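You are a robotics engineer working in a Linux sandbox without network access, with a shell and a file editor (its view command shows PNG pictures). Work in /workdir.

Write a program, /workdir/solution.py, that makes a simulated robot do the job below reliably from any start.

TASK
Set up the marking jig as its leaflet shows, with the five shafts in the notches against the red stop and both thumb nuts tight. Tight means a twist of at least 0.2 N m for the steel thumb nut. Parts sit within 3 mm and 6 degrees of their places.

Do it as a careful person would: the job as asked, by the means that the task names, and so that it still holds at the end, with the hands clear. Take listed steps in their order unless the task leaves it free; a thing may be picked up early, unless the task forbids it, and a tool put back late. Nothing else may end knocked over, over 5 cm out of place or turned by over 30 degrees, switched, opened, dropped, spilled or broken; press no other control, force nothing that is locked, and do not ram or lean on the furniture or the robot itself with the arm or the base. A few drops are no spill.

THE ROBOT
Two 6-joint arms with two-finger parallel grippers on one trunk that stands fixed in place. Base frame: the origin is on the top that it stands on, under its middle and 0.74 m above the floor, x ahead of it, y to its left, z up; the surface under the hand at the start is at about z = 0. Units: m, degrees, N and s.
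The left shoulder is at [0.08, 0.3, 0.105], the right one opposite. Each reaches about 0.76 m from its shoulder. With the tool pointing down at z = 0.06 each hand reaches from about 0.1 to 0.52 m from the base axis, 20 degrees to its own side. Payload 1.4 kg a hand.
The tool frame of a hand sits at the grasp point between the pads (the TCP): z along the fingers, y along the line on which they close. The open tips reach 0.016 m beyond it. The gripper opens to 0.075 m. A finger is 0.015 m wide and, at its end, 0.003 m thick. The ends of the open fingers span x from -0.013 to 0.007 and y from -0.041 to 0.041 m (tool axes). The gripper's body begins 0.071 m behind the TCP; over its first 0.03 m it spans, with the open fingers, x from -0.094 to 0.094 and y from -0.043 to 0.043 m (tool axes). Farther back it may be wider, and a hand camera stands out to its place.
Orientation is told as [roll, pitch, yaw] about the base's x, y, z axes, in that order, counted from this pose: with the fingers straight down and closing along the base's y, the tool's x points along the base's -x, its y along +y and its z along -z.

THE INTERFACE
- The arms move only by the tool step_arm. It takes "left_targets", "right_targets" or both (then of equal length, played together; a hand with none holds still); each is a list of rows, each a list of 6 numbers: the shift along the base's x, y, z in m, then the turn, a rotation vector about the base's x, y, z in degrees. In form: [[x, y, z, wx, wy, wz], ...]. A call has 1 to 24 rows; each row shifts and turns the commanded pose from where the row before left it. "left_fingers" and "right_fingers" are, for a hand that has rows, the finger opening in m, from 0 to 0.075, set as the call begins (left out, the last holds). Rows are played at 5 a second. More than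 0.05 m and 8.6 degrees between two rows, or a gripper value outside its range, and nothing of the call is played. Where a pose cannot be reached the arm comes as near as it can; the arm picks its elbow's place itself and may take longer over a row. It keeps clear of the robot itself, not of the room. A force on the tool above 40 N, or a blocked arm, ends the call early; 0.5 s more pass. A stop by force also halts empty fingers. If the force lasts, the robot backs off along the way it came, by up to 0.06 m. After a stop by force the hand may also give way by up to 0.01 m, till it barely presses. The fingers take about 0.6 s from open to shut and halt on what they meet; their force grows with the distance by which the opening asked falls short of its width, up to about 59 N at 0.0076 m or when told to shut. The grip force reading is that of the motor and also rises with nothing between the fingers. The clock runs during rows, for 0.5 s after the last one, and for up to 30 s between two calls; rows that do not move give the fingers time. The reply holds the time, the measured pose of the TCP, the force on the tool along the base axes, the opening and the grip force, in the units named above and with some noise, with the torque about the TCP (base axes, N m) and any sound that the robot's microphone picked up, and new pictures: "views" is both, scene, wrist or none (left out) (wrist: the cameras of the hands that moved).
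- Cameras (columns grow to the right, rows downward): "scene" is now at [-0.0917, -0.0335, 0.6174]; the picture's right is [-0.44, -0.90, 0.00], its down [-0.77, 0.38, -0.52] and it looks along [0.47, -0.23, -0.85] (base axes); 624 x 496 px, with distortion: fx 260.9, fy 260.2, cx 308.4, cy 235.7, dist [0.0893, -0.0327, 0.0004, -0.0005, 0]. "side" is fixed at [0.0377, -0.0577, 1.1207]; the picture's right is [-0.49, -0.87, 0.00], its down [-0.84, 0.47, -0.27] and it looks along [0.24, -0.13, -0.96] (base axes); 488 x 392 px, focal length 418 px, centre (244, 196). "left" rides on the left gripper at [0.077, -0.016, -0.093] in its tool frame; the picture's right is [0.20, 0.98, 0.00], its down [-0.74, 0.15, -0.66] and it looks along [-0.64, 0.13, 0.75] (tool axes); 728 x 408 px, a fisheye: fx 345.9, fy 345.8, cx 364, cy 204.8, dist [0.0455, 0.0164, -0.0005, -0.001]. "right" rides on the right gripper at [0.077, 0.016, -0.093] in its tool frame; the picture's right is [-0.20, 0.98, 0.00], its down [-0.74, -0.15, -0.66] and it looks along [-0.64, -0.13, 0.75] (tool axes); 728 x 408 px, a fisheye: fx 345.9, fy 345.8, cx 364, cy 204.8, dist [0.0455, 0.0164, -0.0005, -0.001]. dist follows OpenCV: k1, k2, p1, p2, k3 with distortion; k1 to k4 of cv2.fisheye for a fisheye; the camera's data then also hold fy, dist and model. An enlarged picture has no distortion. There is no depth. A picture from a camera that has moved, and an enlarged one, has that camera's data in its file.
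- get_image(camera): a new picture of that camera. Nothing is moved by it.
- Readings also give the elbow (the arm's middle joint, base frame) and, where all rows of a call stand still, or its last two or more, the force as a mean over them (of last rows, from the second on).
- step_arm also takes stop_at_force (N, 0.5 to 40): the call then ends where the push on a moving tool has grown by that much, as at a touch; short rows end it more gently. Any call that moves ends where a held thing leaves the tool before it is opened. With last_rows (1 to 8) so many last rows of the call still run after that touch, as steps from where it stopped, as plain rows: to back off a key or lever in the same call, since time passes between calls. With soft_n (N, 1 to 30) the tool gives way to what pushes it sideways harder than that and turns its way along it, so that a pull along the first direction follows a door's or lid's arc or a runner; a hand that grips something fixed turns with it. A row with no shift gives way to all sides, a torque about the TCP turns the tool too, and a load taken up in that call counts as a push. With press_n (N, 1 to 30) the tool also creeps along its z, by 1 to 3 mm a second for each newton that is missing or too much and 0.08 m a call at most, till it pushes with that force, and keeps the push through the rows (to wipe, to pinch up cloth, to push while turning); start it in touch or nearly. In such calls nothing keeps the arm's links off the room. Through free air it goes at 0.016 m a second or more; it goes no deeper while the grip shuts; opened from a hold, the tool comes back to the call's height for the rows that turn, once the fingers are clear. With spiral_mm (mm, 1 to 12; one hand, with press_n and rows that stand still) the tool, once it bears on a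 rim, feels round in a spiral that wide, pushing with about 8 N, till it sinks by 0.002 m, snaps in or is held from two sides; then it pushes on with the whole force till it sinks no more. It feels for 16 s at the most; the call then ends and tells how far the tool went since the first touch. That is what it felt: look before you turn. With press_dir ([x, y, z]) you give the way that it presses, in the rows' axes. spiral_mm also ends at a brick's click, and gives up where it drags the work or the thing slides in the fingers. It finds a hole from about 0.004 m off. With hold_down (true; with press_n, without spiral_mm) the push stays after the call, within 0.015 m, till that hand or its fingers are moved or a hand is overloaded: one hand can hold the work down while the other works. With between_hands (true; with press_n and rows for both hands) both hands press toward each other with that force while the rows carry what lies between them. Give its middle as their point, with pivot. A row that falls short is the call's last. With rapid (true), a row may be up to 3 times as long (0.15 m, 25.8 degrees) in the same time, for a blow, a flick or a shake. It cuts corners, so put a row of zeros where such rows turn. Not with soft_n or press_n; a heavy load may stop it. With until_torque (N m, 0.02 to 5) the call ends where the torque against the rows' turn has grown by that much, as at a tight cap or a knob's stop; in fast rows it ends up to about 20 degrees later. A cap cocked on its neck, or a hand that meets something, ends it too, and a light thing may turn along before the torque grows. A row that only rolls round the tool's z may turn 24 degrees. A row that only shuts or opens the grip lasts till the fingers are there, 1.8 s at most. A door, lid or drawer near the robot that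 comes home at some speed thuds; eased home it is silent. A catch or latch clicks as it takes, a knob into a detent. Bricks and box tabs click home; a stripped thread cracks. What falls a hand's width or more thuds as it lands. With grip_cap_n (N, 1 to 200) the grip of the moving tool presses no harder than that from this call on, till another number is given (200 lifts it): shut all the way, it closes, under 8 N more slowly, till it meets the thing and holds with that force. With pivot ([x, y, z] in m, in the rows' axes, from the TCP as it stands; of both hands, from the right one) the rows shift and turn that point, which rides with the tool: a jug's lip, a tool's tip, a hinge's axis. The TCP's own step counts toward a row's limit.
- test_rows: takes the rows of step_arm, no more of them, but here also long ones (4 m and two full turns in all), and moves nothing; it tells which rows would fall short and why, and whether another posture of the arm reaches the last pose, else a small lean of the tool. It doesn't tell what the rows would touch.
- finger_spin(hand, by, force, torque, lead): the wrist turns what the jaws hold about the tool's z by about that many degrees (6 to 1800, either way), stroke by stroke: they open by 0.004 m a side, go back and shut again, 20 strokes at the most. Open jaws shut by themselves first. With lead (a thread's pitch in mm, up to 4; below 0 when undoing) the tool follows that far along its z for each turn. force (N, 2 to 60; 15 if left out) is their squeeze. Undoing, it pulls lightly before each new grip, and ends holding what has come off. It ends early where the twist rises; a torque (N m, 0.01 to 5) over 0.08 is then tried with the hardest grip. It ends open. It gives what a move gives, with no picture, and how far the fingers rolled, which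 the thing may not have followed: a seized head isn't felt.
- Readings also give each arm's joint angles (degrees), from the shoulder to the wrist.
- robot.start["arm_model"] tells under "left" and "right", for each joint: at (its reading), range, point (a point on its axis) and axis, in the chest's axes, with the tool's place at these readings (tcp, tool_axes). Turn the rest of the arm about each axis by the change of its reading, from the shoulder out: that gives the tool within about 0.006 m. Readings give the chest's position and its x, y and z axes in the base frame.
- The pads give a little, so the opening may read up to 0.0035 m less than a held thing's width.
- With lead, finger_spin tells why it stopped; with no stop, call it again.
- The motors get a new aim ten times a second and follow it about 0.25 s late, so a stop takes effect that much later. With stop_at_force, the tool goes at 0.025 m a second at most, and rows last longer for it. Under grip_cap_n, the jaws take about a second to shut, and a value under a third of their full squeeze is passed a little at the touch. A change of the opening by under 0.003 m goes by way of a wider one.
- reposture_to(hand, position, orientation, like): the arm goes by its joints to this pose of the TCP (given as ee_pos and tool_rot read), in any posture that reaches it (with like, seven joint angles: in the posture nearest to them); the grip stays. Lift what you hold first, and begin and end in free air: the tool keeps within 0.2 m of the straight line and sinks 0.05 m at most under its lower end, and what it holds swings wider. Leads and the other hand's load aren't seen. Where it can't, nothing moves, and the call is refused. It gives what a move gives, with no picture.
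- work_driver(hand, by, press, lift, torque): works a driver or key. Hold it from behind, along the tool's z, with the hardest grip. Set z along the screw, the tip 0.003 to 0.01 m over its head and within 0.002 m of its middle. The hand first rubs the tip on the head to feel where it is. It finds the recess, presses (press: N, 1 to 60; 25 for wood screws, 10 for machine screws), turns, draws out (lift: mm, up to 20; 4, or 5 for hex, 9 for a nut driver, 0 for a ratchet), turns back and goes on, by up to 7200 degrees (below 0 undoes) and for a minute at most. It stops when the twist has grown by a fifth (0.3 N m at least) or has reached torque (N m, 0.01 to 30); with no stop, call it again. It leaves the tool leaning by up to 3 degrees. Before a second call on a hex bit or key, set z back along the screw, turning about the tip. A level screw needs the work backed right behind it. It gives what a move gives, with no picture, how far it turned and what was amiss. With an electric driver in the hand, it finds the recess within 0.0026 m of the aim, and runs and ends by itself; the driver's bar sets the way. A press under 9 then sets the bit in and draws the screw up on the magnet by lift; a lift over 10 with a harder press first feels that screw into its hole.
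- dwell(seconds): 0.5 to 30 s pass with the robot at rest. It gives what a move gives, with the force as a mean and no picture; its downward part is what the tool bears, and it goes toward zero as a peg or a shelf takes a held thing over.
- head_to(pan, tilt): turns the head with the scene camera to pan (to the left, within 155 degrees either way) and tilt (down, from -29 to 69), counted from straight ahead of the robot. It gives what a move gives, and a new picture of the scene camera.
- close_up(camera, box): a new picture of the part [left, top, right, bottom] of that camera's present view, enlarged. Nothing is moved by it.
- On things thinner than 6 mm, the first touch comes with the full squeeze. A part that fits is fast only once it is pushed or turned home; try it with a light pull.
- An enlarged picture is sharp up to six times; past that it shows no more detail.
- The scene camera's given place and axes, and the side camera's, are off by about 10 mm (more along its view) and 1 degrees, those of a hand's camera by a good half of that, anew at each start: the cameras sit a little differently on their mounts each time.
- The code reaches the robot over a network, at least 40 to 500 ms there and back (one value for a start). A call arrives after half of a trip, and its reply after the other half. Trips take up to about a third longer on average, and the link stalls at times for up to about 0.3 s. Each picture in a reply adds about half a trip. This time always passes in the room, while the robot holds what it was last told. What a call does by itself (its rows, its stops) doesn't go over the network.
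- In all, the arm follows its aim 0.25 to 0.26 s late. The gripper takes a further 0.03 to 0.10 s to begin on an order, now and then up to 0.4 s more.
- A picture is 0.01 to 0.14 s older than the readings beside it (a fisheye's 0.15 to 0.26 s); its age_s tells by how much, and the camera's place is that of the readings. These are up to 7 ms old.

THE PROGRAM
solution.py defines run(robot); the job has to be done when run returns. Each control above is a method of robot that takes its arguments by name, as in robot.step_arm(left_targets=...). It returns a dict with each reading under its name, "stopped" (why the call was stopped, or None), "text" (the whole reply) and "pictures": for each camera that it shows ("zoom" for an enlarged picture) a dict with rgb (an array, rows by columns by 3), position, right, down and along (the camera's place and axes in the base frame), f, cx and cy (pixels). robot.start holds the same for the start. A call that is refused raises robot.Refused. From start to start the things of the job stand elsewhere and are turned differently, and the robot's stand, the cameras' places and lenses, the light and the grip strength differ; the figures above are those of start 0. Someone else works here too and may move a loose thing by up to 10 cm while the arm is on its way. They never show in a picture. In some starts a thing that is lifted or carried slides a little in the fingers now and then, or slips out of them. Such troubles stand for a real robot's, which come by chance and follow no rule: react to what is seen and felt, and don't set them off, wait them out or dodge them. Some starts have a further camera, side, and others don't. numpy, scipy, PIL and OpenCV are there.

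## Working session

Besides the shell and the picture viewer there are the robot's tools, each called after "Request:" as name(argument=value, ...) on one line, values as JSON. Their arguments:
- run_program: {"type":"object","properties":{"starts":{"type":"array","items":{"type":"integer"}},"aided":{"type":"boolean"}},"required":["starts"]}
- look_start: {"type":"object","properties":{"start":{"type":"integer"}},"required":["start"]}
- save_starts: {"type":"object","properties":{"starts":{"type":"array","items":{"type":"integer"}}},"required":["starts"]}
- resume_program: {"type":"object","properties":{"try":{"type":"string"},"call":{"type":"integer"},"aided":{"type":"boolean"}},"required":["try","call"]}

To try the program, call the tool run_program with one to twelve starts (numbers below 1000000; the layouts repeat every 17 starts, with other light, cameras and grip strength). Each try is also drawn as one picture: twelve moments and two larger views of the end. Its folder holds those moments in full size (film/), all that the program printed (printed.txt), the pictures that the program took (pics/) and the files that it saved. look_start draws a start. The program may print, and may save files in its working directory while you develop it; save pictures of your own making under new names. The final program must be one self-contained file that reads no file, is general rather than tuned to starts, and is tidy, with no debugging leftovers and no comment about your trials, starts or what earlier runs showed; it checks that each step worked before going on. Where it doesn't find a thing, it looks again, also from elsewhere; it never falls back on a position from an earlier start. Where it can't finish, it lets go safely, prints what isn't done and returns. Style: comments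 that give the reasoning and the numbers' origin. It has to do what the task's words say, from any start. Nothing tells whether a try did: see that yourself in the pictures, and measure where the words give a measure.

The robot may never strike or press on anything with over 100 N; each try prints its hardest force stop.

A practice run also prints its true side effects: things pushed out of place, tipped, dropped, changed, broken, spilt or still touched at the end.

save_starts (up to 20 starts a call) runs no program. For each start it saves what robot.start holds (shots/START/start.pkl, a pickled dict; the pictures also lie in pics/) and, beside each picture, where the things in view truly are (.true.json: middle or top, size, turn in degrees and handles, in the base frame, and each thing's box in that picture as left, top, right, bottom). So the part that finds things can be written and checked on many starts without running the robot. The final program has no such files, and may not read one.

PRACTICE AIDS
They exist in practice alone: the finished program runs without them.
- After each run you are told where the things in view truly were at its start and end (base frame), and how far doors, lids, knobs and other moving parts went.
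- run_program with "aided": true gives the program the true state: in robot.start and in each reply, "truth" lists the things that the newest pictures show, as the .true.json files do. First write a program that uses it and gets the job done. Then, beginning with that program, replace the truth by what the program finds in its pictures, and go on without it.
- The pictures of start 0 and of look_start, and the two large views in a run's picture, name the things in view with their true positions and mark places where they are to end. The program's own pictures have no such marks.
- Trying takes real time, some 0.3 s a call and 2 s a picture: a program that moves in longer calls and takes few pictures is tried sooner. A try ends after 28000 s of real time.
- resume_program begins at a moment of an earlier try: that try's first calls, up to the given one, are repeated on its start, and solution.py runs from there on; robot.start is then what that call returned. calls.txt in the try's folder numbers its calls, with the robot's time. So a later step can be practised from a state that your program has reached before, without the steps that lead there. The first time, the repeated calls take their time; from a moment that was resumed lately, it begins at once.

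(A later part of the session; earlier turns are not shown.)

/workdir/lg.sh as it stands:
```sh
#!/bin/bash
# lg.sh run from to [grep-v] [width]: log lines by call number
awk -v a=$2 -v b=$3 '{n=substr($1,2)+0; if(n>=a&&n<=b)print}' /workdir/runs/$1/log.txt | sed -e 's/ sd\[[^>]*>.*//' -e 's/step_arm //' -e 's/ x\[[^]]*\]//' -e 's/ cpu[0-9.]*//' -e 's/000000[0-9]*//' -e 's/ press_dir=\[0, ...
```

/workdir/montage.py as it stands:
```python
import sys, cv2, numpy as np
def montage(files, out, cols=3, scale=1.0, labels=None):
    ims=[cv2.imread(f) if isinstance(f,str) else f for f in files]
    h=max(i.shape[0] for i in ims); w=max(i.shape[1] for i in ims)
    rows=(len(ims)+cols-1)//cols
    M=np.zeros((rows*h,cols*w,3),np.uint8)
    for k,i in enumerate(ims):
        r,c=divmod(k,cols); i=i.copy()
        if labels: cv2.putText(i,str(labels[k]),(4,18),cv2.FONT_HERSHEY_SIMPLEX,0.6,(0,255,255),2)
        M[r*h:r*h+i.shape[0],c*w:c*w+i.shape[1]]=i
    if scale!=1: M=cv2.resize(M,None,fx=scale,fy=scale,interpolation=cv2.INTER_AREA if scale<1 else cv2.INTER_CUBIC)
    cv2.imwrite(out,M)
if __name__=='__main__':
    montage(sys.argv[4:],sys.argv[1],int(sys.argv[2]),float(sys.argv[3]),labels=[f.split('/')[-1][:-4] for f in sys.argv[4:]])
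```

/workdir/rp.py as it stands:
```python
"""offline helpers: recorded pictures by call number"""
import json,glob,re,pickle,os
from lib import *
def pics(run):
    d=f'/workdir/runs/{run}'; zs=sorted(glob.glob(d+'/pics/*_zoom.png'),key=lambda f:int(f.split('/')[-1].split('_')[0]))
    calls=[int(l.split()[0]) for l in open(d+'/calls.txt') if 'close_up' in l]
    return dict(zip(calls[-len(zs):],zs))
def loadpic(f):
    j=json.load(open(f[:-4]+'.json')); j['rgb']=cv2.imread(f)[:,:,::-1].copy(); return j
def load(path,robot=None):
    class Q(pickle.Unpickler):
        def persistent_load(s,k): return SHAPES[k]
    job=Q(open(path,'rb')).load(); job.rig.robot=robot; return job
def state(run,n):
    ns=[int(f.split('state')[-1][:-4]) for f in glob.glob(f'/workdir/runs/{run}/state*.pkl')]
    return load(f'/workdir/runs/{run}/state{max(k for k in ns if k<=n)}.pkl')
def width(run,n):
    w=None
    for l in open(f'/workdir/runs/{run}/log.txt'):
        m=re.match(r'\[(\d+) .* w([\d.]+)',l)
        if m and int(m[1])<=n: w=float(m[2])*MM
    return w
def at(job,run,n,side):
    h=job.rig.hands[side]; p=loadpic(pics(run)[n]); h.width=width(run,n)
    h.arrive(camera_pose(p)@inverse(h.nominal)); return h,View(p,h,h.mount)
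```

View /workdir/start0/pics/000_scene.png

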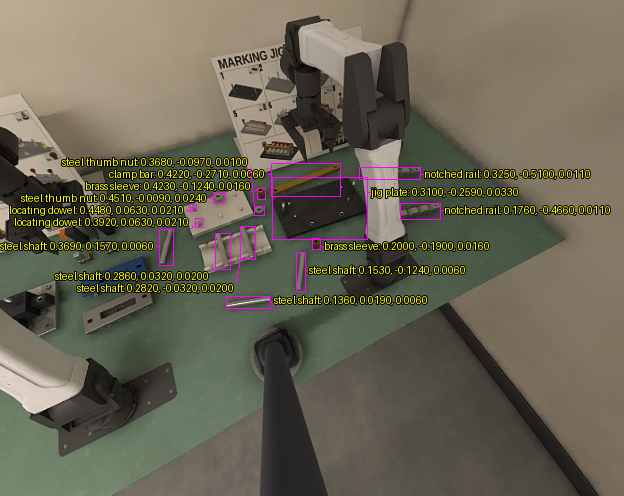

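View /workdir/runs/012_start0/film.png

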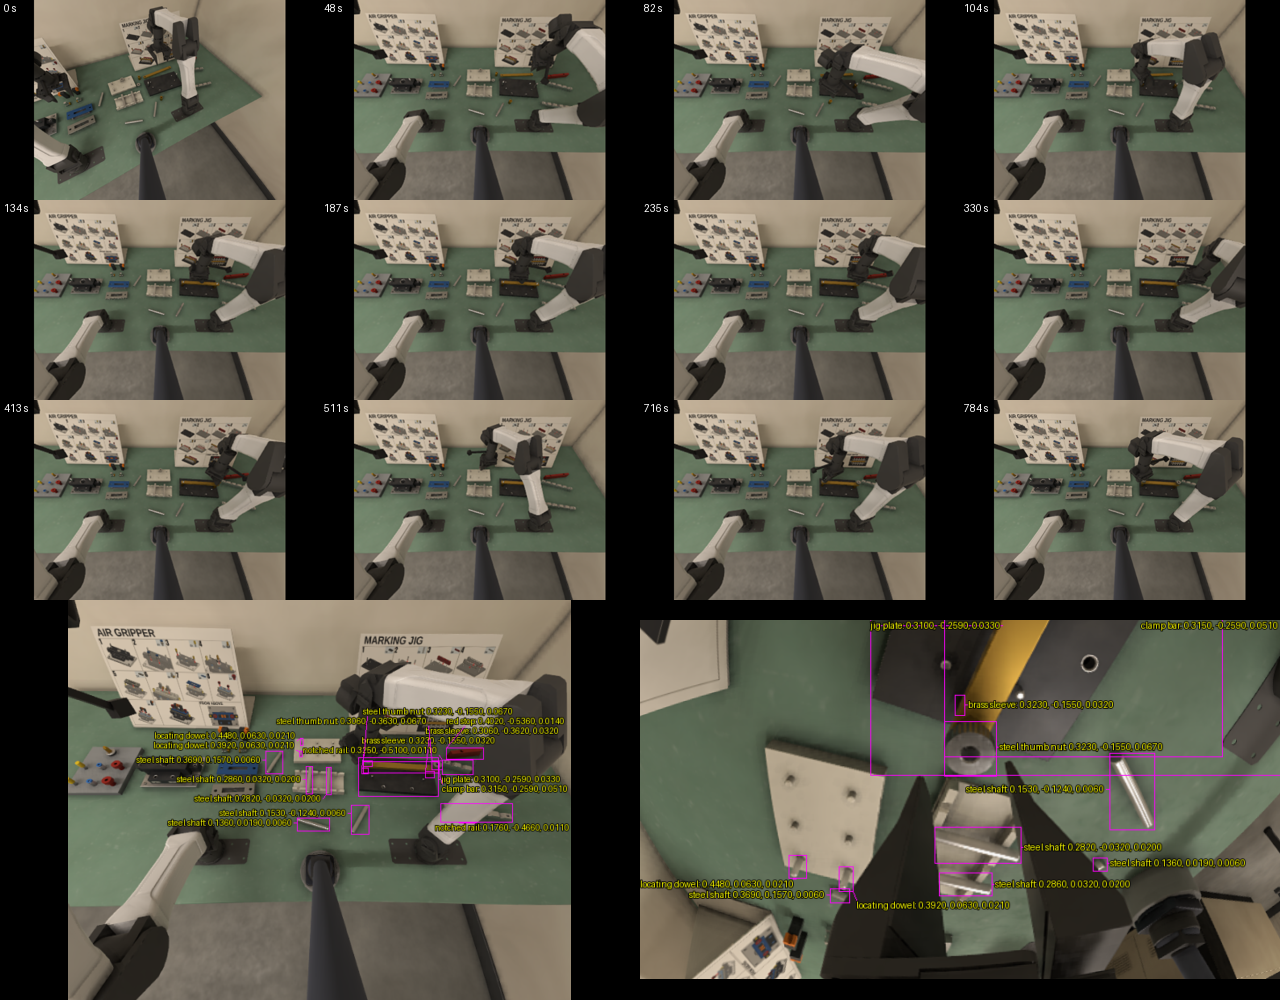

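```bash
cd /workdir; ./lg.sh 012_start0 66 90 '@@@' 200 | head -90
```

```text
[66] orient share0 fit0.82 s0.72 n350 z0.3 off[-0.4 -0.3 -0.2 0.0 0.1 0.0] ra,pl,bo,sl,ba,nu,sh,sh
[66] see rack s0.74 n407 z0.3 off[-0.1 -0.0 -0.1 0.0 0.0 -0.0]
[66] see plate s0.80 n318 z1.1 off[-0.1 -0.1 0.1 0.0 0.0 -0.0]
[66] see board s0.90 n244 z0.7 off[-0.0 0.0 -0.1 0.0 0.0 0.0]
[66] see sleeve s0.80 n79 z1.2 off[-0.2 0.6 -0.1 0.1 -0.0 0.0]
[66] look tool[323.9 -165.8 74.1] sleeve@plate[104.6 -4.7 31.4] z[-0.002 0.000 1.000] TRUE[104.7 -3.9 32.0] tilt0
[66] SAVED leg
[66] LEG bar right cost0.2 last=True from[423 -283 5] tilt0 to[316 -270 53] tilt0 grip[1 0 11]
[66] APPROACH
[67] . f=0.03 r12[102.9 -123.9 21.5 -4.9 -3.4 58.2] ->[421.4 -265.2 96.5][-3.9 -1.7 91.3] F[-1 -1 -0] M[-0.03 0.01 0.03] w30.0 
[68] orient share0 fit0.87 s0.84 n150 z1.1 off[-0.6 -1.6 -0.3 -0.0 0.1 -0.2] pl,ba,sl,bo
[68] see plate s0.77 n356 z1.3 off[-0.2 -0.6 -0.2 -0.1 0.1 -0.1]
[68] see sleeve s0.92 n76 z0.7 off[-0.2 -0.1 0.3 -0.0 0.0 0.0]
[68] see bar s0.98 n243 z0.9 off[-0.1 -0.4 -0.0 0.2 -0.8 -0.0]
[68] look tool[422.3 -280.2 95.9] bar@plate[-3.9 -112.8 5.4] z[-0.006 0.012 1.000] TRUE[-2.2 -112.6 6.0] tilt0
[69] .  r3[0.2 -1.9 -55.7 0.5 -0.7 0.1] ->[423.1 -267.4 44.8][-4.5 -2.1 91.3] F[3 0 2] M[-0.02 0.10 0.01] w30.0 
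[70] orient share0 fit0.83 s0.78 n124 z0.4 off[-0.4 -0.2 -0.1 0.0 -0.1 -0.0] pl,ba,sl,bo
[70] see plate s0.80 n270 z1.0 off[-0.4 -0.1 -0.1 -0.0 0.0 -0.0]
[70] see sleeve s0.84 n79 z0.5 off[-0.0 -0.0 0.1 -0.0 0.0 0.0]
[70] see bar s0.94 n253 z0.7 off[0.1 -0.1 -0.1 0.2 -0.8 0.0]
[70] look tool[423.4 -282.8 44.2] bar@plate[-4.0 -112.9 5.4] z[-0.010 0.026 1.000] TRUE[-2.2 -112.6 6.0] tilt0
[70] PICK
[71] .  r4[-1.9 1.4 -27.6 -0.2 -0.9 0.2] ->[421.1 -268.2 18.1][-5.2 -2.2 91.3] F[2 0 6] M[0.01 0.12 0.00] w29.4 
[72] . f=0.0 r3 ->[419.9 -268.7 18.0][-5.1 -2.2 91.4] F[2 2 4] M[0.02 0.17 -0.06] w19.3 
[73] .  r4[-0.3 -0.1 29.0 0.1 -0.3 -0.0] ->[418.1 -267.8 36.3][-4.7 -2.0 91.7] F[0 -1 -2] M[0.04 0.06 0.05] w19.3 
[74] .  r2[1.6 -2.1 6.3 0.4 -0.3 -0.6] ->[419.1 -270.5 41.8][-4.7 -2.5 91.2] F[-0 -0 -2] M[-0.02 -0.04 -0.01] w19.3 
[75] see bar* s0.86 n214 z1.3 off[-1.1 0.4 -0.7 0.4 0.3 0.4]
[75] orient share0 fit0.86 s0.79 n90 z0.8 off[0.1 -1.1 0.3 -0.1 -0.1 -0.1] pl,sl,bo
[75] see plate s0.78 n285 z0.7 off[-0.1 -0.3 0.1 -0.0 0.0 -0.1]
[75] see sleeve s0.86 n78 z0.5 off[-0.0 -0.0 0.1 -0.0 -0.0 0.0]
[75] look tool[419.4 -284.6 39.8] held[-0.7 -0.6 13.0] z[0.01 -0.00 -1.00] bar@plate[-4.9 -110.5 26.6] z[-0.024 0.011 1.000] TRUE[-3.5 -109.7 29.0] tilt0
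[75] INSERT
[76] .  r7[-108.4 16.0 80.6 -0.3 1.9 -6.2] ->[313.6 -251.6 123.0][-3.1 -2.5 85.0] F[1 1 -0] M[0.04 0.01 0.02] w19.3 
[77] see bar* s0.90 n216 z0.9 off[0.1 0.4 -0.7 0.2 0.1 -0.0]
[77] orient share0 fit0.81 s0.73 n149 z0.9 off[-0.1 0.5 0.1 0.1 0.2 0.2] pl,ra,sh,nu,sh
[77] see rack s0.69 n92 z0.7 off[-0.6 0.0 0.2 0.0 0.0 0.1]
[77] see shaft s0.35 n84 z0.5 off[-0.0 -0.0 0.2 0.1 0.2 -0.0]
[77] see plate s0.92 n320 z1.0 off[0.3 0.3 -0.0 0.0 0.0 0.1]
[77] look tool[315.5 -268.9 122.4] held[-1.2 -0.7 13.7] z[0.01 -0.00 -1.00] bar@plate[2.0 -5.4 108.6] z[-0.007 -0.004 1.000] TRUE[1.4 -4.9 111.0] tilt1
[78] .  r4[0.6 -1.5 -34.6 -0.3 -0.2 -0.2] ->[311.9 -254.5 92.4][-3.5 -2.4 84.5] F[2 2 0] M[0.00 0.06 -0.01] w19.3 
[79] see bar* s0.90 n216 z0.5 off[0.1 0.3 -0.3 0.1 0.1 -0.0]
[79] orient share0 fit0.75 s0.68 n142 z1.2 off[0.2 -1.1 -0.6 0.1 -0.1 -0.1] pl,ra,nu,sh,sh
[79] see rack s0.67 n73 z1.5 off[0.5 -0.3 -0.6 -0.0 -0.0 -0.0]
[79] see nut s0.74 n31 z0.4 off[-0.0 0.0 -0.1 -0.3 0.3 -0.0]
[79] see plate s0.84 n332 z2.0 off[-0.3 -0.8 0.0 0.1 0.0 -0.1]
[79] look tool[312.8 -271.2 91.9] held[-1.5 -0.7 14.0] z[0.01 -0.00 -1.00] bar@plate[0.3 -3.2 77.8] z[-0.004 0.002 1.000] TRUE[-0.8 -2.1 81.0] tilt1
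[80] .  r2[3.0 -1.0 -1.0 -0.1 -0.2 0.3] ->[313.4 -255.2 89.6][-3.2 -2.2 84.9] F[-1 0 -1] M[-0.01 0.02 -0.05] w19.3 
[81] .  r3[-1.3 -0.4 -14.4 -0.1 0.4 -0.0] ->[315.0 -254.5 80.6][-3.6 -2.5 85.0] F[2 3 2] M[0.14 0.12 0.02] w19.3 
[82] .  r3[0.2 0.1 -12.9 0.1 -0.2 -0.0] ->[314.5 -254.0 66.0][-3.4 -2.5 85.0] F[-0 1 0] M[0.03 0.08 -0.02] w19.3 
[83] . press_n=5 r4 ->[314.8 -253.9 63.0][-3.6 -2.6 85.0] F[0 1 5] M[0.11 0.05 -0.02] w19.3 
[84] see bar* s0.94 n207 z0.6 off[0.0 -0.0 -0.1 0.5 -0.1 0.1]
[84] orient share0 fit0.73 s0.64 n164 z0.7 off[0.2 -1.2 -0.5 0.0 -0.1 -0.0] pl,ra,nu,sh,bo,sh
[84] see rack s0.50 n58 z0.4 off[-0.1 -0.3 -0.5 -0.1 0.0 0.0]
[84] see nut s0.71 n32 z1.2 off[-0.4 0.0 -0.4 -0.2 1.0 -0.1]
[84] see plate s0.85 n367 z0.9 off[0.2 -0.4 0.1 0.0 0.0 -0.0]
[84] look tool[316.0 -270.9 62.9] held[-1.5 -0.7 14.1] z[0.02 -0.00 -1.00] bar@plate[1.1 -6.2 48.6] z[-0.018 0.003 1.000] TRUE[-0.6 -5.1 51.0] tilt0
[84] LET_GO
[85] . f=0.03 r3 ->[313.8 -255.4 59.6][-3.8 -2.2 85.1] F[-0 1 0] M[0.05 0.05 -0.01] w30.5 
[86] .  r3[-0.4 1.4 37.3 0.2 -0.4 -0.0] ->[314.0 -254.9 93.1][-3.9 -2.2 84.9] F[2 -0 -1] M[0.04 -0.06 0.04] w30.5 
[86] CONFIRM
[87] orient share0 fit0.79 s0.68 n193 z0.3 off[-0.3 -0.2 -0.1 -0.0 0.0 -0.0] pl,ra,ba,nu,sh,sh
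[87] see plate s0.85 n362 z0.8 off[-0.2 -0.1 -0.1 0.0 0.1 0.1]
[87] see rack s0.63 n75 z2.6 off[0.8 -0.1 -0.7 -0.1 -0.1 -0.1]
[87] see bar s0.91 n267 z1.7 off[0.5 -0.2 -2.1 0.1 -0.7 0.1]
[87] look tool[316.2 -272.3 92.5] bar@plate[-0.1 -5.5 50.9] z[-0.003 0.012 1.000] TRUE[-0.6 -5.1 51.0] tilt0
[87] SAVED leg
[87] LEG bar right cost0.1 last=True from[316 -271 51] tilt1 to[316 -270 53] tilt0 grip[1 -0 12]
[87] APPROACH
[88] . f=0.03 r5[-0.6 2.5 49.8 0.8 0.1 0.7] ->[312.2 -254.6 141.9][-4.3 -2.6 85.4] F[-0 -0 -2] M[-0.06 -0.02 0.00] w30.5 
[89] orient share0 fit0.88 s0.90 n111 z1.0 off[0.5 1.1 -0.0 0.1 -0.1 0.1] pl,ba,sl
[89] see plate s0.88 n357 z1.9 off[0.3 0.8 0.1 0.0 0.0 0.1]
[89] see bar s0.93 n234 z1.1 off[-0.1 -1.1 -0.1 0.4 -1.2 0.0]
[89] look tool[313.8 -272.4 141.3] bar@plate[-1.3 -5.5 50.8] z[-0.011 0.032 0.999] TRUE[-0.6 -5.1 51.0] tilt0
[90] .  r3[2.0 1.1 -55.9 0.7 -0.7 0.0] ->[315.8 -252.7 91.0][-5.0 -3.1 85.5] F[1 -0 0] M[-0.03 0.02 -0.03] w30.5 
```

```bash
cd /workdir; cat > t24.py <<'E'
from rp import *
P=pics('012_start0'); print(sorted(P)[:60])
ims=[]
for run,n in (('012_start0',53),('012_start0',68),('012_start0',118),('012_start7',26)):
    P=pics(run); n=min(P,key=lambda k:abs(k-n)); im=cv2.imread(P[n]); im=(255*(im/255.)**.6).astype('u1'); ims.append(cv2.resize(im,(750,612)))
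cv2.imwrite('v/m1.png',np.vstack([np.hstack(ims[:2]),np.hstack(ims[2:])]))
E
python3 t24.py; python3 - <<'E'
import json
for s in (0,3,14):
    t=json.load(open(f'/workdir/shots/{s}/pics/000_scene.true.json'))
    t=t if isinstance(t,list) else t.get('things',t)
    for x in t:
        if x['name'] in('clamp bar','steel thumb nut'): print(s,x)
E
```

```text
[3, 5, 7, 9, 11, 12, 13, 14, 15, 16, 17, 18, 19, 20, 23, 25, 32, 34, 36, 41, 44, 46, 48, 53, 55, 57, 63, 66, 68, 70, 75, 77, 79, 84, 87, 89, 91, 97, 99, 101, 107, 110, 112, 114, 121, 123, 125, 130, 133, 135, 137, 141, 143, 145, 150, 153, 155, 157, 163, 165]
0 {'name': 'clamp bar', 'centre': [0.422, -0.271, 0.006], 'size': [0.232, 0.02, 0.012], 'yaw': -88.0, 'tilt': 0, 'foot_top_z': [0.0, 0.012], 'box': [271, 163, 340, 196]}
0 {'name': 'steel thumb nut', 'centre': [0.368, -0.097, 0.01], 'size': [0.026, 0.026, 0.019], 'yaw': 133.0, 'tilt': 0, 'foot_top_z': [0.0, 0.019], 'box': [254, 206, 264, 215]}
0 {'name': 'steel thumb nut', 'centre': [0.451, -0.009, 0.024], 'size': [0.026, 0.026, 0.019], 'yaw': 157.0, 'tilt': 0, 'foot_top_z': [0.014, 0.033], 'box': [213, 192, 224, 202]}
3 {'name': 'clamp bar', 'centre': [0.452, -0.012, 0.006], 'size': [0.232, 0.02, 0.012], 'yaw': -92.0, 'tilt': 0, 'foot_top_z': [0.0, 0.012], 'box': [309, 151, 387, 170]}
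3 {'name': 'steel thumb nut', 'centre': [0.389, 0.252, 0.024], 'size': [0.026, 0.026, 0.019], 'yaw': 170.0, 'tilt': 0, 'foot_top_z': [0.014, 0.033], 'box': [251, 156, 260, 166]}
3 {'name': 'steel thumb nut', 'centre': [0.492, 0.19, 0.011], 'size': [0.026, 0.026, 0.019], 'yaw': -105.0, 'tilt': 56, 'foot_top_z': [-0.007, 0.03], 'box': [280, 136, 289, 145]}
14 {'name': 'clamp bar', 'centre': [0.445, -0.135, 0.006], 'size': [0.232, 0.02, 0.012], 'yaw': -96.0, 'tilt': 0, 'foot_top_z': [0.0, 0.012], 'box': [232, 190, 304, 212]}
14 {'name': 'steel thumb nut', 'centre': [0.398, 0.023, 0.012], 'size': [0.026, 0.026, 0.019], 'yaw': -26.0, 'tilt': 65, 'foot_top_z': [-0.009, 0.033], 'box': [219, 221, 229, 230]}
14 {'name': 'steel thumb nut', 'centre': [0.453, -0.044, 0.022], 'size': [0.026, 0.026, 0.019], 'yaw': -153.0, 'tilt': 0, 'foot_top_z': [0.012, 0.031], 'box': [236, 199, 244, 208]}
```

View /workdir/v/m1.png

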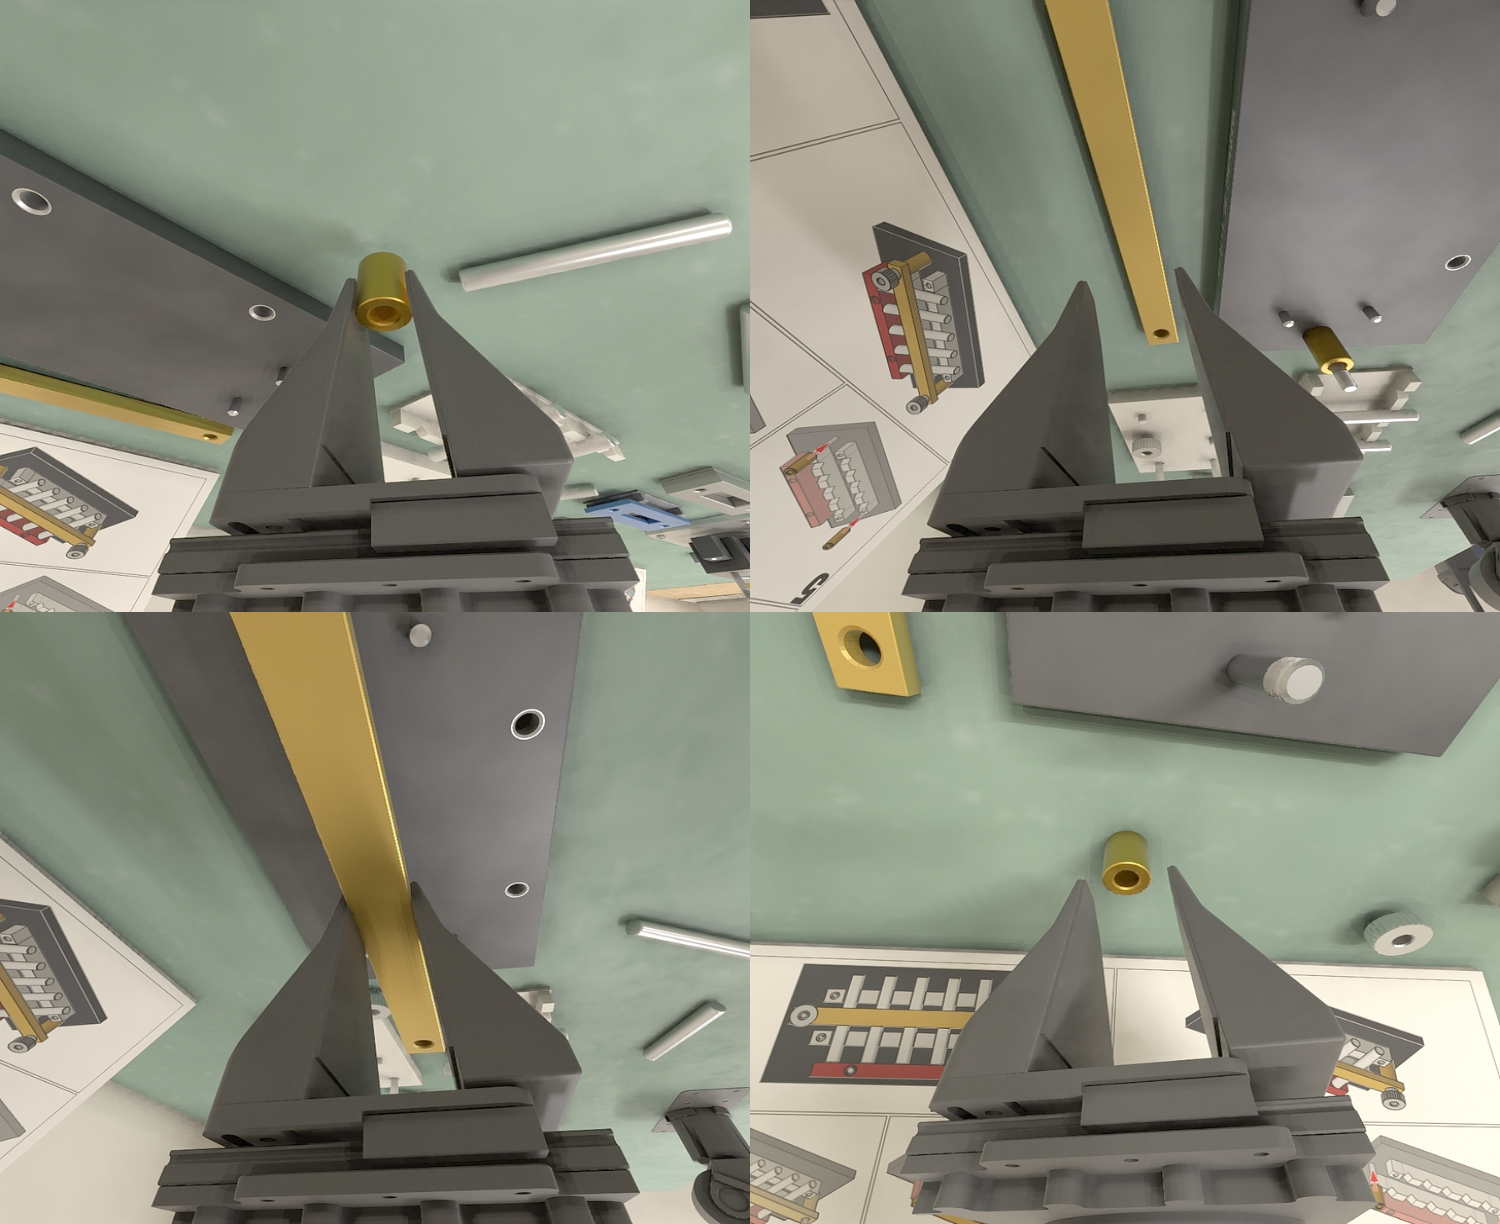

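```bash
cd /workdir; grep -n "START_NUT\|TIGHTEN\|STOPPED\|TROUBLE" runs/012_start0/log.txt | cut -c1-60 | head -20; ./lg.sh 012_start0 163 190 ' see \|orient' 200 | head -40; echo ....; ./lg.sh 012_start0 268 290 ' see \|orient' 200 | head -40
```

```text
437:[163 224s] START_NUT
474:[178 250s] TIGHTEN
640:[278 481s]   . step_arm until_torque=0.3 r24[0.5 -9.3 0.
652:[285 490s]   . step_arm until_torque=0.3 r24[-1.6 -9.2 1
699:[301 511s] START_NUT
735:[315 537s] TIGHTEN
902:[416 770s]   . step_arm until_torque=0.3 r24[7.3 -7.0 0.
915:[424 779s]   . step_arm until_torque=0.3 r24[6.2 -8.7 2.
[163] look tool[369.6 -107.8 45.0] held[-0.3 -0.6 11.7] z[-0.01 0.01 -1.00] nut@plate[166.1 -45.5 33.2] z[0.034 0.002 0.999] TRUE[166.4 -43.7 34.0] tilt0
[163] START_NUT
[164] .  r12[-59.1 -280.7 82.4 -2.3 -2.1 3.3] ->[308.3 -364.2 132.0][-3.0 -2.0 75.0] F[2 0 -0] M[-0.02 -0.03 -0.06] w24.7 
[165] look tool[308.4 -373.5 130.1] held[-0.4 -0.6 11.8] z[-0.01 0.01 -1.00] nut@plate[-103.4 -6.5 118.1] z[0.000 0.002 1.000] TRUE[-103.8 -7.1 119.0] tilt2
[166] .  r5[-0.1 -1.3 -40.6 -0.0 0.1 0.4] ->[304.3 -364.8 93.2][-3.1 -1.9 75.4] F[0 -1 -0] M[0.02 0.00 -0.02] w24.7 
[167] look tool[303.9 -373.7 91.5] held[-0.6 -0.6 12.0] z[-0.01 0.01 -1.00] nut@plate[-103.7 -2.2 79.4] z[-0.003 0.000 1.000] TRUE[-104.2 -2.1 80.0] tilt2
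[168] .  r2[4.5 -0.4 1.7 -0.4 -0.3 0.1] ->[309.0 -364.7 93.4][-3.1 -1.9 75.6] F[-3 -0 -0] M[0.02 0.04 0.07] w24.7 
[169] .  r2[-2.9 -0.9 -0.5 -0.0 0.0 -0.1] ->[308.5 -366.0 93.7][-3.1 -1.9 75.4] F[1 -1 -1] M[-0.02 0.01 -0.06] w24.7 
[170] .  r2[-1.0 1.5 -0.9 0.0 0.2 0.2] ->[306.9 -365.1 92.6][-2.9 -1.9 75.5] F[2 0 -0] M[-0.01 0.01 0.00] w24.7 
[171] .  r2[-0.3 -0.2 -8.7 0.1 0.5 -0.0] ->[307.3 -365.1 87.4][-2.9 -2.0 75.7] F[-2 -0 1] M[-0.03 -0.23 0.03] w24.7 
[172] . press_n=3 r4 ->[307.4 -365.3 87.3][-3.0 -2.0 75.7] F[0 -1 5] M[-0.07 -0.12 0.02] w24.7 
[173] look tool[307.0 -373.6 85.5] held[-0.7 -0.6 12.2] z[-0.03 0.01 -1.00] nut@plate[-103.2 -5.6 73.3] z[0.014 -0.004 1.000] TRUE[-104.0 -5.1 74.0] tilt0
[174] . press_n=3 until_torque=0.3 r24[-0.6 -7.0 2.1 10.0 -1.7 -154.2] ->[306.9 -371.8 88.0][5.1 -3.1 -78.7] F[-2 2 3] M[-0.20 0.38 0.11] w24.7 
[175] . press_n=3 until_torque=0.3 r5[-1.4 0.1 1.3 1.8 -0.3 -25.7] ->[306.8 -372.2 89.5][5.8 -1.0 -104.4] F[3 -0 4] M[0.01 0.50 0.04] w24.7 
[176] look tool[306.7 -374.4 84.9] held[-0.8 -0.6 12.4] z[-0.03 0.01 -1.00] nut@plate[-105.4 -4.2 72.4] z[-0.017 0.013 1.000] TRUE[-104.0 -5.1 74.0] tilt0
[176] LET_GO
[177] . f=0.036 r3 ->[306.4 -372.8 88.4][5.8 -0.9 -104.8] F[2 -1 2] M[0.03 0.03 -0.05] w35.9 
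[178] .  r3[-0.9 2.7 35.9 0.0 0.1 0.3] ->[303.5 -370.4 117.7][4.9 -0.7 -104.7] F[0 -1 -1] M[-0.02 -0.05 -0.02] w35.9 
[178] TIGHTEN
[178] APPROACH
[179] . f=0.036 r24[-12.4 0.5 40.5 -10.3 0.8 159.2] ->[291.3 -369.4 158.7][-3.7 -3.8 55.1] F[-2 0 -2] M[-0.03 -0.03 -0.06] w35.9 
[180] . f=0.036 r5[15.0 4.3 6.6 -1.4 -0.4 20.7] ->[306.1 -366.4 165.8][-4.6 -2.7 75.8] F[-1 -0 -1] M[0.00 -0.02 -0.04] w35.9 
[181] look tool[305.6 -377.2 163.5] nut@plate[-103.3 -5.4 72.1] z[0.006 -0.010 1.000] TRUE[-104.0 -5.1 74.0] tilt0
[182] .  r3[1.3 3.8 -55.4 -1.5 1.6 -0.1] ->[307.3 -361.2 111.7][-3.5 -1.3 76.1] F[0 -1 1] M[0.00 -0.01 0.03] w35.9 
[183] look tool[306.7 -371.6 110.0] nut@plate[-103.0 -5.7 71.9] z[0.014 -0.014 1.000] TRUE[-104.0 -5.1 74.0] tilt0
[184] .  r4[0.8 -1.0 -25.4 -0.6 0.3 -0.1] ->[307.3 -362.8 86.8][-3.2 -0.4 76.2] F[-1 -1 1] M[0.04 0.01 0.02] w35.9 
[185] . f=0.0 r3 ->[307.6 -363.0 86.9][-3.3 -0.5 76.0] F[-0 -0 -0] M[0.07 0.04 0.01] w24.7 
[186] . until_torque=0.3 r24[-0.0 -8.9 3.1 10.1 -1.3 -154.3] ->[307.3 -371.4 87.7][4.0 -1.3 -78.0] F[2 -2 1] M[0.18 -0.16 0.09] w24.7 
[187] . until_torque=0.3 r5[-0.7 -1.0 1.5 1.6 -0.6 -25.6] ->[306.9 -372.2 89.1][4.5 0.5 -103.7] F[1 1 0] M[-0.06 -0.15 0.01] w24.7 
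[188] . f=0.036 r3 ->[307.2 -372.7 89.6][4.7 0.5 -104.2] F[1 -2 0] M[-0.01 -0.01 0.04] w35.8 
[189] .  r24[1.0 9.6 -3.1 -9.5 1.9 154.2] ->[308.1 -362.7 87.2][-2.4 -2.1 49.8] F[2 -2 -0] M[0.03 0.03 0.01] w35.8 
[190] .  r5[-0.8 0.7 1.2 -1.8 -0.1 25.6] ->[307.0 -361.9 88.1][-3.4 -0.7 75.5] F[1 0 1] M[0.04 0.00 -0.03] w35.8 
....
[268] .  r2[4.9 -1.6 1.0 -0.3 -1.3 -0.5] ->[309.5 -363.2 81.8][-3.8 -0.4 76.1] F[1 -1 1] M[0.01 -0.01 0.00] w35.7 
[269] .  r2[-3.1 -0.3 -2.0 0.4 1.0 -0.1] ->[308.0 -363.7 81.3][-3.4 -0.6 75.8] F[4 0 0] M[0.01 0.03 0.01] w35.7 
[270] . f=0.0 r3 ->[307.7 -363.2 81.1][-3.3 -0.5 75.8] F[-1 0 0] M[0.03 -0.02 -0.01] w24.3 
[271] . until_torque=0.3 r24[0.1 -8.1 2.1 9.1 -1.2 -154.4] ->[307.5 -372.5 81.9][4.3 -1.0 -78.6] F[5 0 1] M[-0.14 0.17 0.06] w24.3 
[272] . until_torque=0.3 r5[-0.7 -0.7 1.5 1.7 -0.5 -25.6] ->[306.9 -373.0 83.4][4.5 0.6 -103.8] F[-0 -0 -0] M[-0.06 -0.23 0.07] w24.3 
[273] . f=0.036 r3 ->[307.0 -373.2 83.6][4.6 0.6 -104.0] F[2 0 1] M[0.03 0.01 0.04] w36.3 
[274] .  r24[0.5 10.7 -3.6 -9.6 2.1 154.4] ->[307.1 -364.0 81.5][-2.7 -1.9 49.7] F[4 -0 1] M[-0.07 -0.08 -0.09] w36.3 
[275] .  r5[-1.0 0.8 1.2 -1.8 -0.1 25.7] ->[306.8 -362.3 81.3][-3.5 -0.6 75.3] F[1 0 0] M[-0.01 0.02 -0.01] w36.3 
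[276] look tool[306.0 -372.5 79.6] nut@plate[-103.6 -5.2 66.2] z[0.035 -0.015 0.999] TRUE[-104.0 -5.1 67.0] tilt0
[277] . f=0.0 r3 ->[307.6 -362.5 81.3][-3.9 -0.6 75.6] F[1 -0 1] M[0.05 -0.09 -0.03] w24.4 
[278] . until_torque=0.3 r24[0.5 -9.3 0.8 9.4 -1.1 -154.5] ->[307.9 -364.6 79.5][-2.4 -1.7 40.5] F[1 0 1] M[-0.14 -0.08 -0.10] w24.3 STOPPED stopped in row 7 (right hand): the torque grew by the amoun
[279] . f=0.036 r3 ->[307.7 -364.4 79.4][-2.4 -1.7 40.5] F[2 -1 0] M[0.01 -0.01 -0.04] w36.1 
[280] .  r7[-1.8 1.7 1.9 -2.9 -0.1 36.2] ->[306.7 -362.4 81.3][-3.9 0.7 76.8] F[1 0 0] M[0.00 -0.01 -0.01] w36.1 
[281] look tool[305.8 -372.5 79.4] nut@plate[-103.6 -5.3 66.0] z[0.035 -0.015 0.999] TRUE[-104.0 -5.1 67.0] tilt0
[282] .  r2[0.8 -2.3 -0.9 1.5 0.7 -1.3] ->[307.3 -364.9 80.6][-3.3 -0.2 75.9] F[-0 1 0] M[-0.01 -0.03 0.01] w36.1 
[283] .  r2[0.8 2.7 -0.7 0.2 -0.2 0.2] ->[307.6 -363.7 80.5][-3.3 -0.4 76.0] F[0 -0 1] M[0.00 0.01 0.01] w36.1 
[284] . f=0.0 r3 ->[307.6 -363.6 80.4][-3.3 -0.5 76.0] F[0 0 -0] M[-0.07 -0.09 -0.02] w24.4 
[285] . until_torque=0.3 r24[-1.6 -9.2 1.9 9.7 -1.0 -154.3] ->[307.7 -363.9 80.4][-3.2 -0.7 72.0] F[1 1 2] M[-0.19 -0.24 -0.07] w24.4 STOPPED stopped in row 3 (right hand): the torque grew by the amou
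[286] . f=0.036 r3 ->[307.7 -364.2 80.4][-3.2 -0.7 72.7] F[-1 1 0] M[-0.03 0.00 -0.06] w36.0 
[287] .  r2[0.2 1.8 0.3 -0.4 -0.0 4.1] ->[308.5 -363.5 79.7][-3.1 -0.3 76.7] F[1 0 0] M[0.03 0.02 -0.02] w36.0 
[288] look tool[307.7 -373.4 78.1] nut@plate[-103.5 -5.2 66.0] z[0.035 -0.014 0.999] TRUE[-104.0 -5.1 67.0] tilt0
[289] .  r3[-1.1 0.9 35.7 0.0 0.3 -0.1] ->[306.0 -361.3 113.6][-2.8 -0.2 76.9] F[-0 -0 -3] M[0.00 -0.09 0.07] w36.0 
[289] CONFIRM
[290] look tool[306.4 -372.2 111.9] nut@plate[-103.9 -5.5 66.3] z[0.003 -0.006 1.000] TRUE[-104.0 -5.1 67.0] tilt0
[290] SAVED leg
[290] LEG nut right cost0.9 last=True from[452 -20 24] tilt7 to[324 -166 69] tilt7 grip[0 -1 13]
[290] APPROACH
```

```bash
cd /workdir; grep  "START_NUT\|TIGHTEN\|STOPPED\|TROUBLE" runs/012_start4/log.txt | cut -c1-70 | head -20; n=$(grep START_NUT runs/012_start4/log.txt | sed -n 2p | sed 's/\[\([0-9]*\) .*/\1/'); echo $n; ./lg.sh 012_start4 $n $((n+20)) ' see \|orient' 210
```

```text
[95 141s] START_NUT
[110 165s] TIGHTEN
[215 392s]   . step_arm until_torque=0.3 l24[0.3 -0.7 -2.6 -2.3 -6.6 -
[222 400s]   . step_arm until_torque=0.3 l24[-1.7 -2.7 -0.2 -2.4 -6.5 
[239 421s] START_NUT
[255 444s] TIGHTEN
[260 462s] TROUBLE the nut is not where it was
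[287 518s] TROUBLE the fingers are 0 mm apart on the nut
[288 519s] TROUBLE the fingers are 0 mm apart on the nut
[323 594s] TROUBLE the nut is not where it was
[354 648s] START_NUT
[371 680s] TIGHTEN
[476 910s]   . step_arm until_torque=0.3 l24[-1.1 -1.6 -2.3 -5.4 -5.7 
[482 919s]   . step_arm until_torque=0.3 l24[-0.1 -0.0 -2.7 -5.4 -5.7 
239
[239] look tool[389.8 241.4 41.9] held[4.1 0.1 13.7] z[-0.48 -0.00 -0.88] nut@plate[-131.2 -201.2 32.7] z[0.007 0.853 0.522] TRUE[-132.1 -200.7 33.0] tilt58
[239] START_NUT
[240] .  l18[-246.5 -179.9 91.5 -59.2 -40.1 62.4] ->[147.0 56.1 133.7][-2.6 -26.4 -11.7] F[-0 -1 1] M[0.03 0.00 0.01] w24.0 
[241] look tool[148.4 62.7 131.9] held[3.8 0.1 14.2] z[-0.48 -0.00 -0.88] nut@plate[102.8 -6.1 117.9] z[-0.004 0.007 1.000] TRUE[104.3 -7.4 117.0] tilt1
[242] .  l5[-0.4 -1.7 -39.3 -0.1 -0.5 0.5] ->[144.7 53.5 97.2][-3.3 -26.9 -10.8] F[0 0 -0] M[0.02 0.02 0.01] w24.0 
[243] look tool[146.9 60.5 95.1] held[3.5 0.2 14.6] z[-0.47 -0.00 -0.88] nut@plate[103.6 -3.8 81.0] z[0.008 -0.006 1.000] TRUE[105.2 -4.3 81.0] tilt1
[244] .  l2[1.0 1.5 -1.2 0.4 0.6 -0.4] ->[146.5 55.1 93.8][-2.6 -26.7 -11.4] F[-0 -3 0] M[0.10 0.01 0.05] w24.0 
[245] .  l2[-0.2 -0.8 4.0 -0.5 0.0 -0.0] ->[146.3 55.1 95.1][-2.8 -26.7 -11.3] F[-1 -0 -1] M[-0.01 -0.03 0.01] w24.0 
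[246] .  l2[-0.1 -0.3 -0.2 0.1 0.1 -0.0] ->[146.3 55.1 95.1][-2.8 -26.7 -11.3] F[-0 -1 -1] M[0.03 -0.02 0.03] w24.0 
[247] .  l2[-0.1 -0.3 -0.1 0.0 0.1 -0.0] ->[146.2 54.0 96.3][-3.2 -26.3 -11.2] F[-1 1 -1] M[0.00 0.01 0.03] w24.0 
[248] .  l2[-0.2 -0.7 -9.0 -0.1 -0.0 0.0] ->[146.4 52.2 91.8][-3.5 -26.4 -11.1] F[-1 0 2] M[0.00 0.01 0.03] w24.0 
[249] . press_n=3 l4 ->[145.7 51.8 91.8][-3.6 -26.5 -11.2] F[0 -2 4] M[0.15 0.05 -0.06] w24.0 
[250] look tool[148.0 58.9 89.5] held[3.4 0.2 14.8] z[-0.47 -0.00 -0.88] nut@plate[102.8 -2.1 75.3] z[0.003 -0.009 1.000] TRUE[104.2 -3.4 75.0] tilt1
[251] . press_n=3 until_torque=0.3 l24[5.3 3.6 3.0 -5.3 -7.0 -149.6] ->[145.4 46.6 84.9][4.2 -33.3 -164.3] F[-3 3 7] M[0.01 0.02 0.04] w24.0 
[252] . press_n=3 until_torque=0.3 l1 ->[146.1 46.5 85.1][4.3 -33.3 -164.2] F[-1 -0 7] M[0.07 0.03 0.01] w24.0 
[253] look tool[146.4 54.0 82.4] held[3.4 0.2 14.8] z[-0.47 -0.00 -0.88] nut@plate[112.2 4.5 67.8] z[-0.040 -0.054 0.998] TRUE[111.0 2.9 68.0] tilt4
[253] LET_GO
[254] . f=0.036 l3 ->[144.8 45.4 86.1][4.6 -33.7 -164.3] F[0 0 -0] M[-0.04 0.03 -0.03] w36.2 
[255] .  l3[-0.2 -0.8 38.6 -0.9 0.1 0.2] ->[150.5 53.8 107.9][5.0 -34.0 -164.6] F[-2 1 -2] M[-0.03 -0.01 -0.02] w36.2 
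[255] TIGHTEN
[255] APPROACH
[256] .  l24[167.3 183.3 78.2 -39.6 -25.8 105.4] ->[317.8 237.1 187.1][19.6 -22.8 -61.1] F[1 -2 0] M[0.01 0.00 0.03] w36.2 
[257] .  l20[-71.5 64.2 324.7 -18.3 -77.4 52.2] ->[249.5 300.4 511.3][-178.0 -70.0 178.2] F[1 2 -3] M[-0.04 -0.09 -0.08] w36.2 
[258] . f=0.036 r12[67.9 1.8 -330.8 0.3 81.1 0.7] ->[316.0 -298.9 184.1][0.0 -29.8 0.1] F[2 1 2] M[0.00 -0.10 -0.05] w35.8 
[259] . f=0.036 r17[-174.8 347.6 -21.3 -16.8 16.4 93.6] ->[140.2 48.9 159.5][0.4 -5.3 94.0] F[-1 -3 -0] M[0.02 -0.04 0.01] w35.8 
```

```bash
cd /workdir; cat t17.py; cat dat.py; ./lg.sh 012_start4 277 287 ' see \|orient' 210; grep -n "TROUBLE\|LEG" runs/012_start7/log.txt | cut -c1-150 | head
```

```text
import dat,pickle,time,sys
from lib import *
from montage import montage
class Fake:
    def __init__(s,V): s.start=V[0]['r']
ims=[]
def setup(s):
    V,t=dat.load(s); rig=Rig(Fake(V)); rig.head.read=camera_pose(V[0]['pic']); rig.head.update()
    view=Overview([v['pic'] for v in V[1:9]],rig.head,inverse(rig.head.read))
    return rig,Bench(rig),view,t
if __name__=='__main__':
  for s in map(int,sys.argv[1:]):
    t0=time.time(); rig,b,view,t=setup(s); t1=time.time(); c=view.colours; t2=time.time(); view.edge_maps(4); print(t1-t0,t2-t1,time.time()-t2,view.size)
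    im=view.rgb[:,:,::-1].clip(0,255).astype('u1').copy(); m=np.zeros_like(im)
    for k,col in dict(other=(90,0,0),grey=(128,128,128),pale=(255,255,255),dark=(60,60,60),red=(0,0,255),brass=(0,200,255)).items(): m[c[k]]=col
    sh=view.shadow([MAST]+[x for h in rig.hands for x in h.trunk]); cv2.drawContours(im,cv2.findContours(sh,cv2.RETR_LIST,cv2.CHAIN_APPROX_NONE)[0],-1,(0,0,255),2)
    ims+=[im,m]
  montage(ims,'v/a.png',2,0.42)
import pickle,numpy as np,cv2
def load(s):
    L=pickle.load(open(f'/workdir/data/{s}.pkl','rb')); out=[]; truth=None
    for name,k,r in L:
        if name=='head_to': truth=r['truth']
        for key,p in r['pictures'].items():
            out.append(dict(cam=k.get('camera',key),pic=p,r=r,box=k.get('box')))
    return out,truth
[277] . f=0.036 r1 ->[114.1 -22.7 159.9][-11.2 20.0 134.6] F[0 -2 -0] M[0.00 0.03 0.00] w35.8 
[278] look tool[129.4 -28.7 162.2] nut@plate[210.7 199.1 8.7] z[-0.008 -0.005 -1.000] TRUE[212.2 197.5 10.0] tilt180
[279] .  r7[-104.5 -117.0 -124.7 -15.5 -6.6 27.9] ->[107.2 -24.7 153.9][-10.6 20.7 136.2] F[0 -1 -1] M[0.02 -0.03 -0.04] w35.8 
[280] look tool[122.3 -30.8 156.7] nut@plate[211.0 198.9 8.5] z[0.003 -0.012 -1.000] TRUE[212.2 197.5 10.0] tilt180
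[280] PICK
[281] .  r17[-92.3 -114.1 -117.2 -14.9 -7.3 26.1] ->[106.9 -24.7 154.0][-10.7 20.7 136.2] F[-0 0 0] M[-0.05 0.01 -0.01] w35.8 
[282] .  r17[-91.4 -114.9 -116.8 -14.8 -7.2 26.0] ->[106.1 -25.0 153.5][-10.9 21.0 136.3] F[0 1 1] M[-0.04 0.11 0.04] w35.8 
[283] .  r17[-90.9 -114.3 -115.9 -14.8 -6.8 25.8] ->[106.4 -25.0 153.6][-10.9 21.0 136.3] F[-0 2 0] M[0.03 0.02 -0.03] w35.8 
[284] .  r19[-90.9 -113.8 -140.9 -14.7 -6.9 25.8] ->[106.4 -25.0 153.6][-10.9 21.0 136.3] F[-1 1 1] M[-0.02 0.00 0.05] w35.8 
[285] .  r19[-90.8 -113.8 -140.8 -14.7 -6.9 25.8] ->[106.4 -25.1 153.6][-10.9 21.0 136.3] F[-0 1 -0] M[-0.02 0.03 0.02] w35.8 
[286] .  r19[-90.8 -113.7 -140.9 -14.8 -6.9 25.8] ->[106.4 -25.1 153.6][-10.9 21.0 136.3] F[-1 1 1] M[0.00 -0.02 0.02] w35.8 
[287] . f=0.0 r3 ->[106.5 -25.1 153.5][-10.9 21.0 136.2] F[-1 0 0] M[0.00 0.03 0.00] w0.0 
[287] TROUBLE the fingers are 0 mm apart on the nut
[287] RECOVER
39:[20 13s] LEG sleeve right cost0.2 last=True from[428 -235 15] tilt0 to[145 -197 31] tilt0 grip[-1 -0 15] cpu73
84:[38 71s] TROUBLE the sleeve has shifted too far in the fingers
113:[61 94s] LEG sleeve right cost0.2 last=True from[323 -551 15] tilt0 to[145 -197 31] tilt0 grip[-1 -0 15] cpu81
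155:[77 124s] TROUBLE the sleeve has shifted too far in the fingers
185:[100 147s] LEG sleeve right cost0.2 last=True from[131 32 16] tilt0 to[145 -197 31] tilt0 grip[-1 -0 15] cpu89
270:[135 216s] LEG sleeve right cost1.3 last=True from[394 153 15] tilt30 to[352 -209 31] tilt30 grip[-3 -4 13] cpu96
333:[159 249s] LEG bar right cost0.0 last=True from[251 -305 6] tilt0 to[248 -203 53] tilt0 grip[-1 -0 11] cpu99
397:[181 276s] LEG nut right cost0.7 last=True from[398 -62 23] tilt2 to[145 -197 69] tilt0 grip[0 0 13] cpu104
633:[309 550s] LEG nut right cost0.7 last=True from[470 -100 9] tilt7 to[352 -209 68] tilt8 grip[-1 -1 13] cpu118
```

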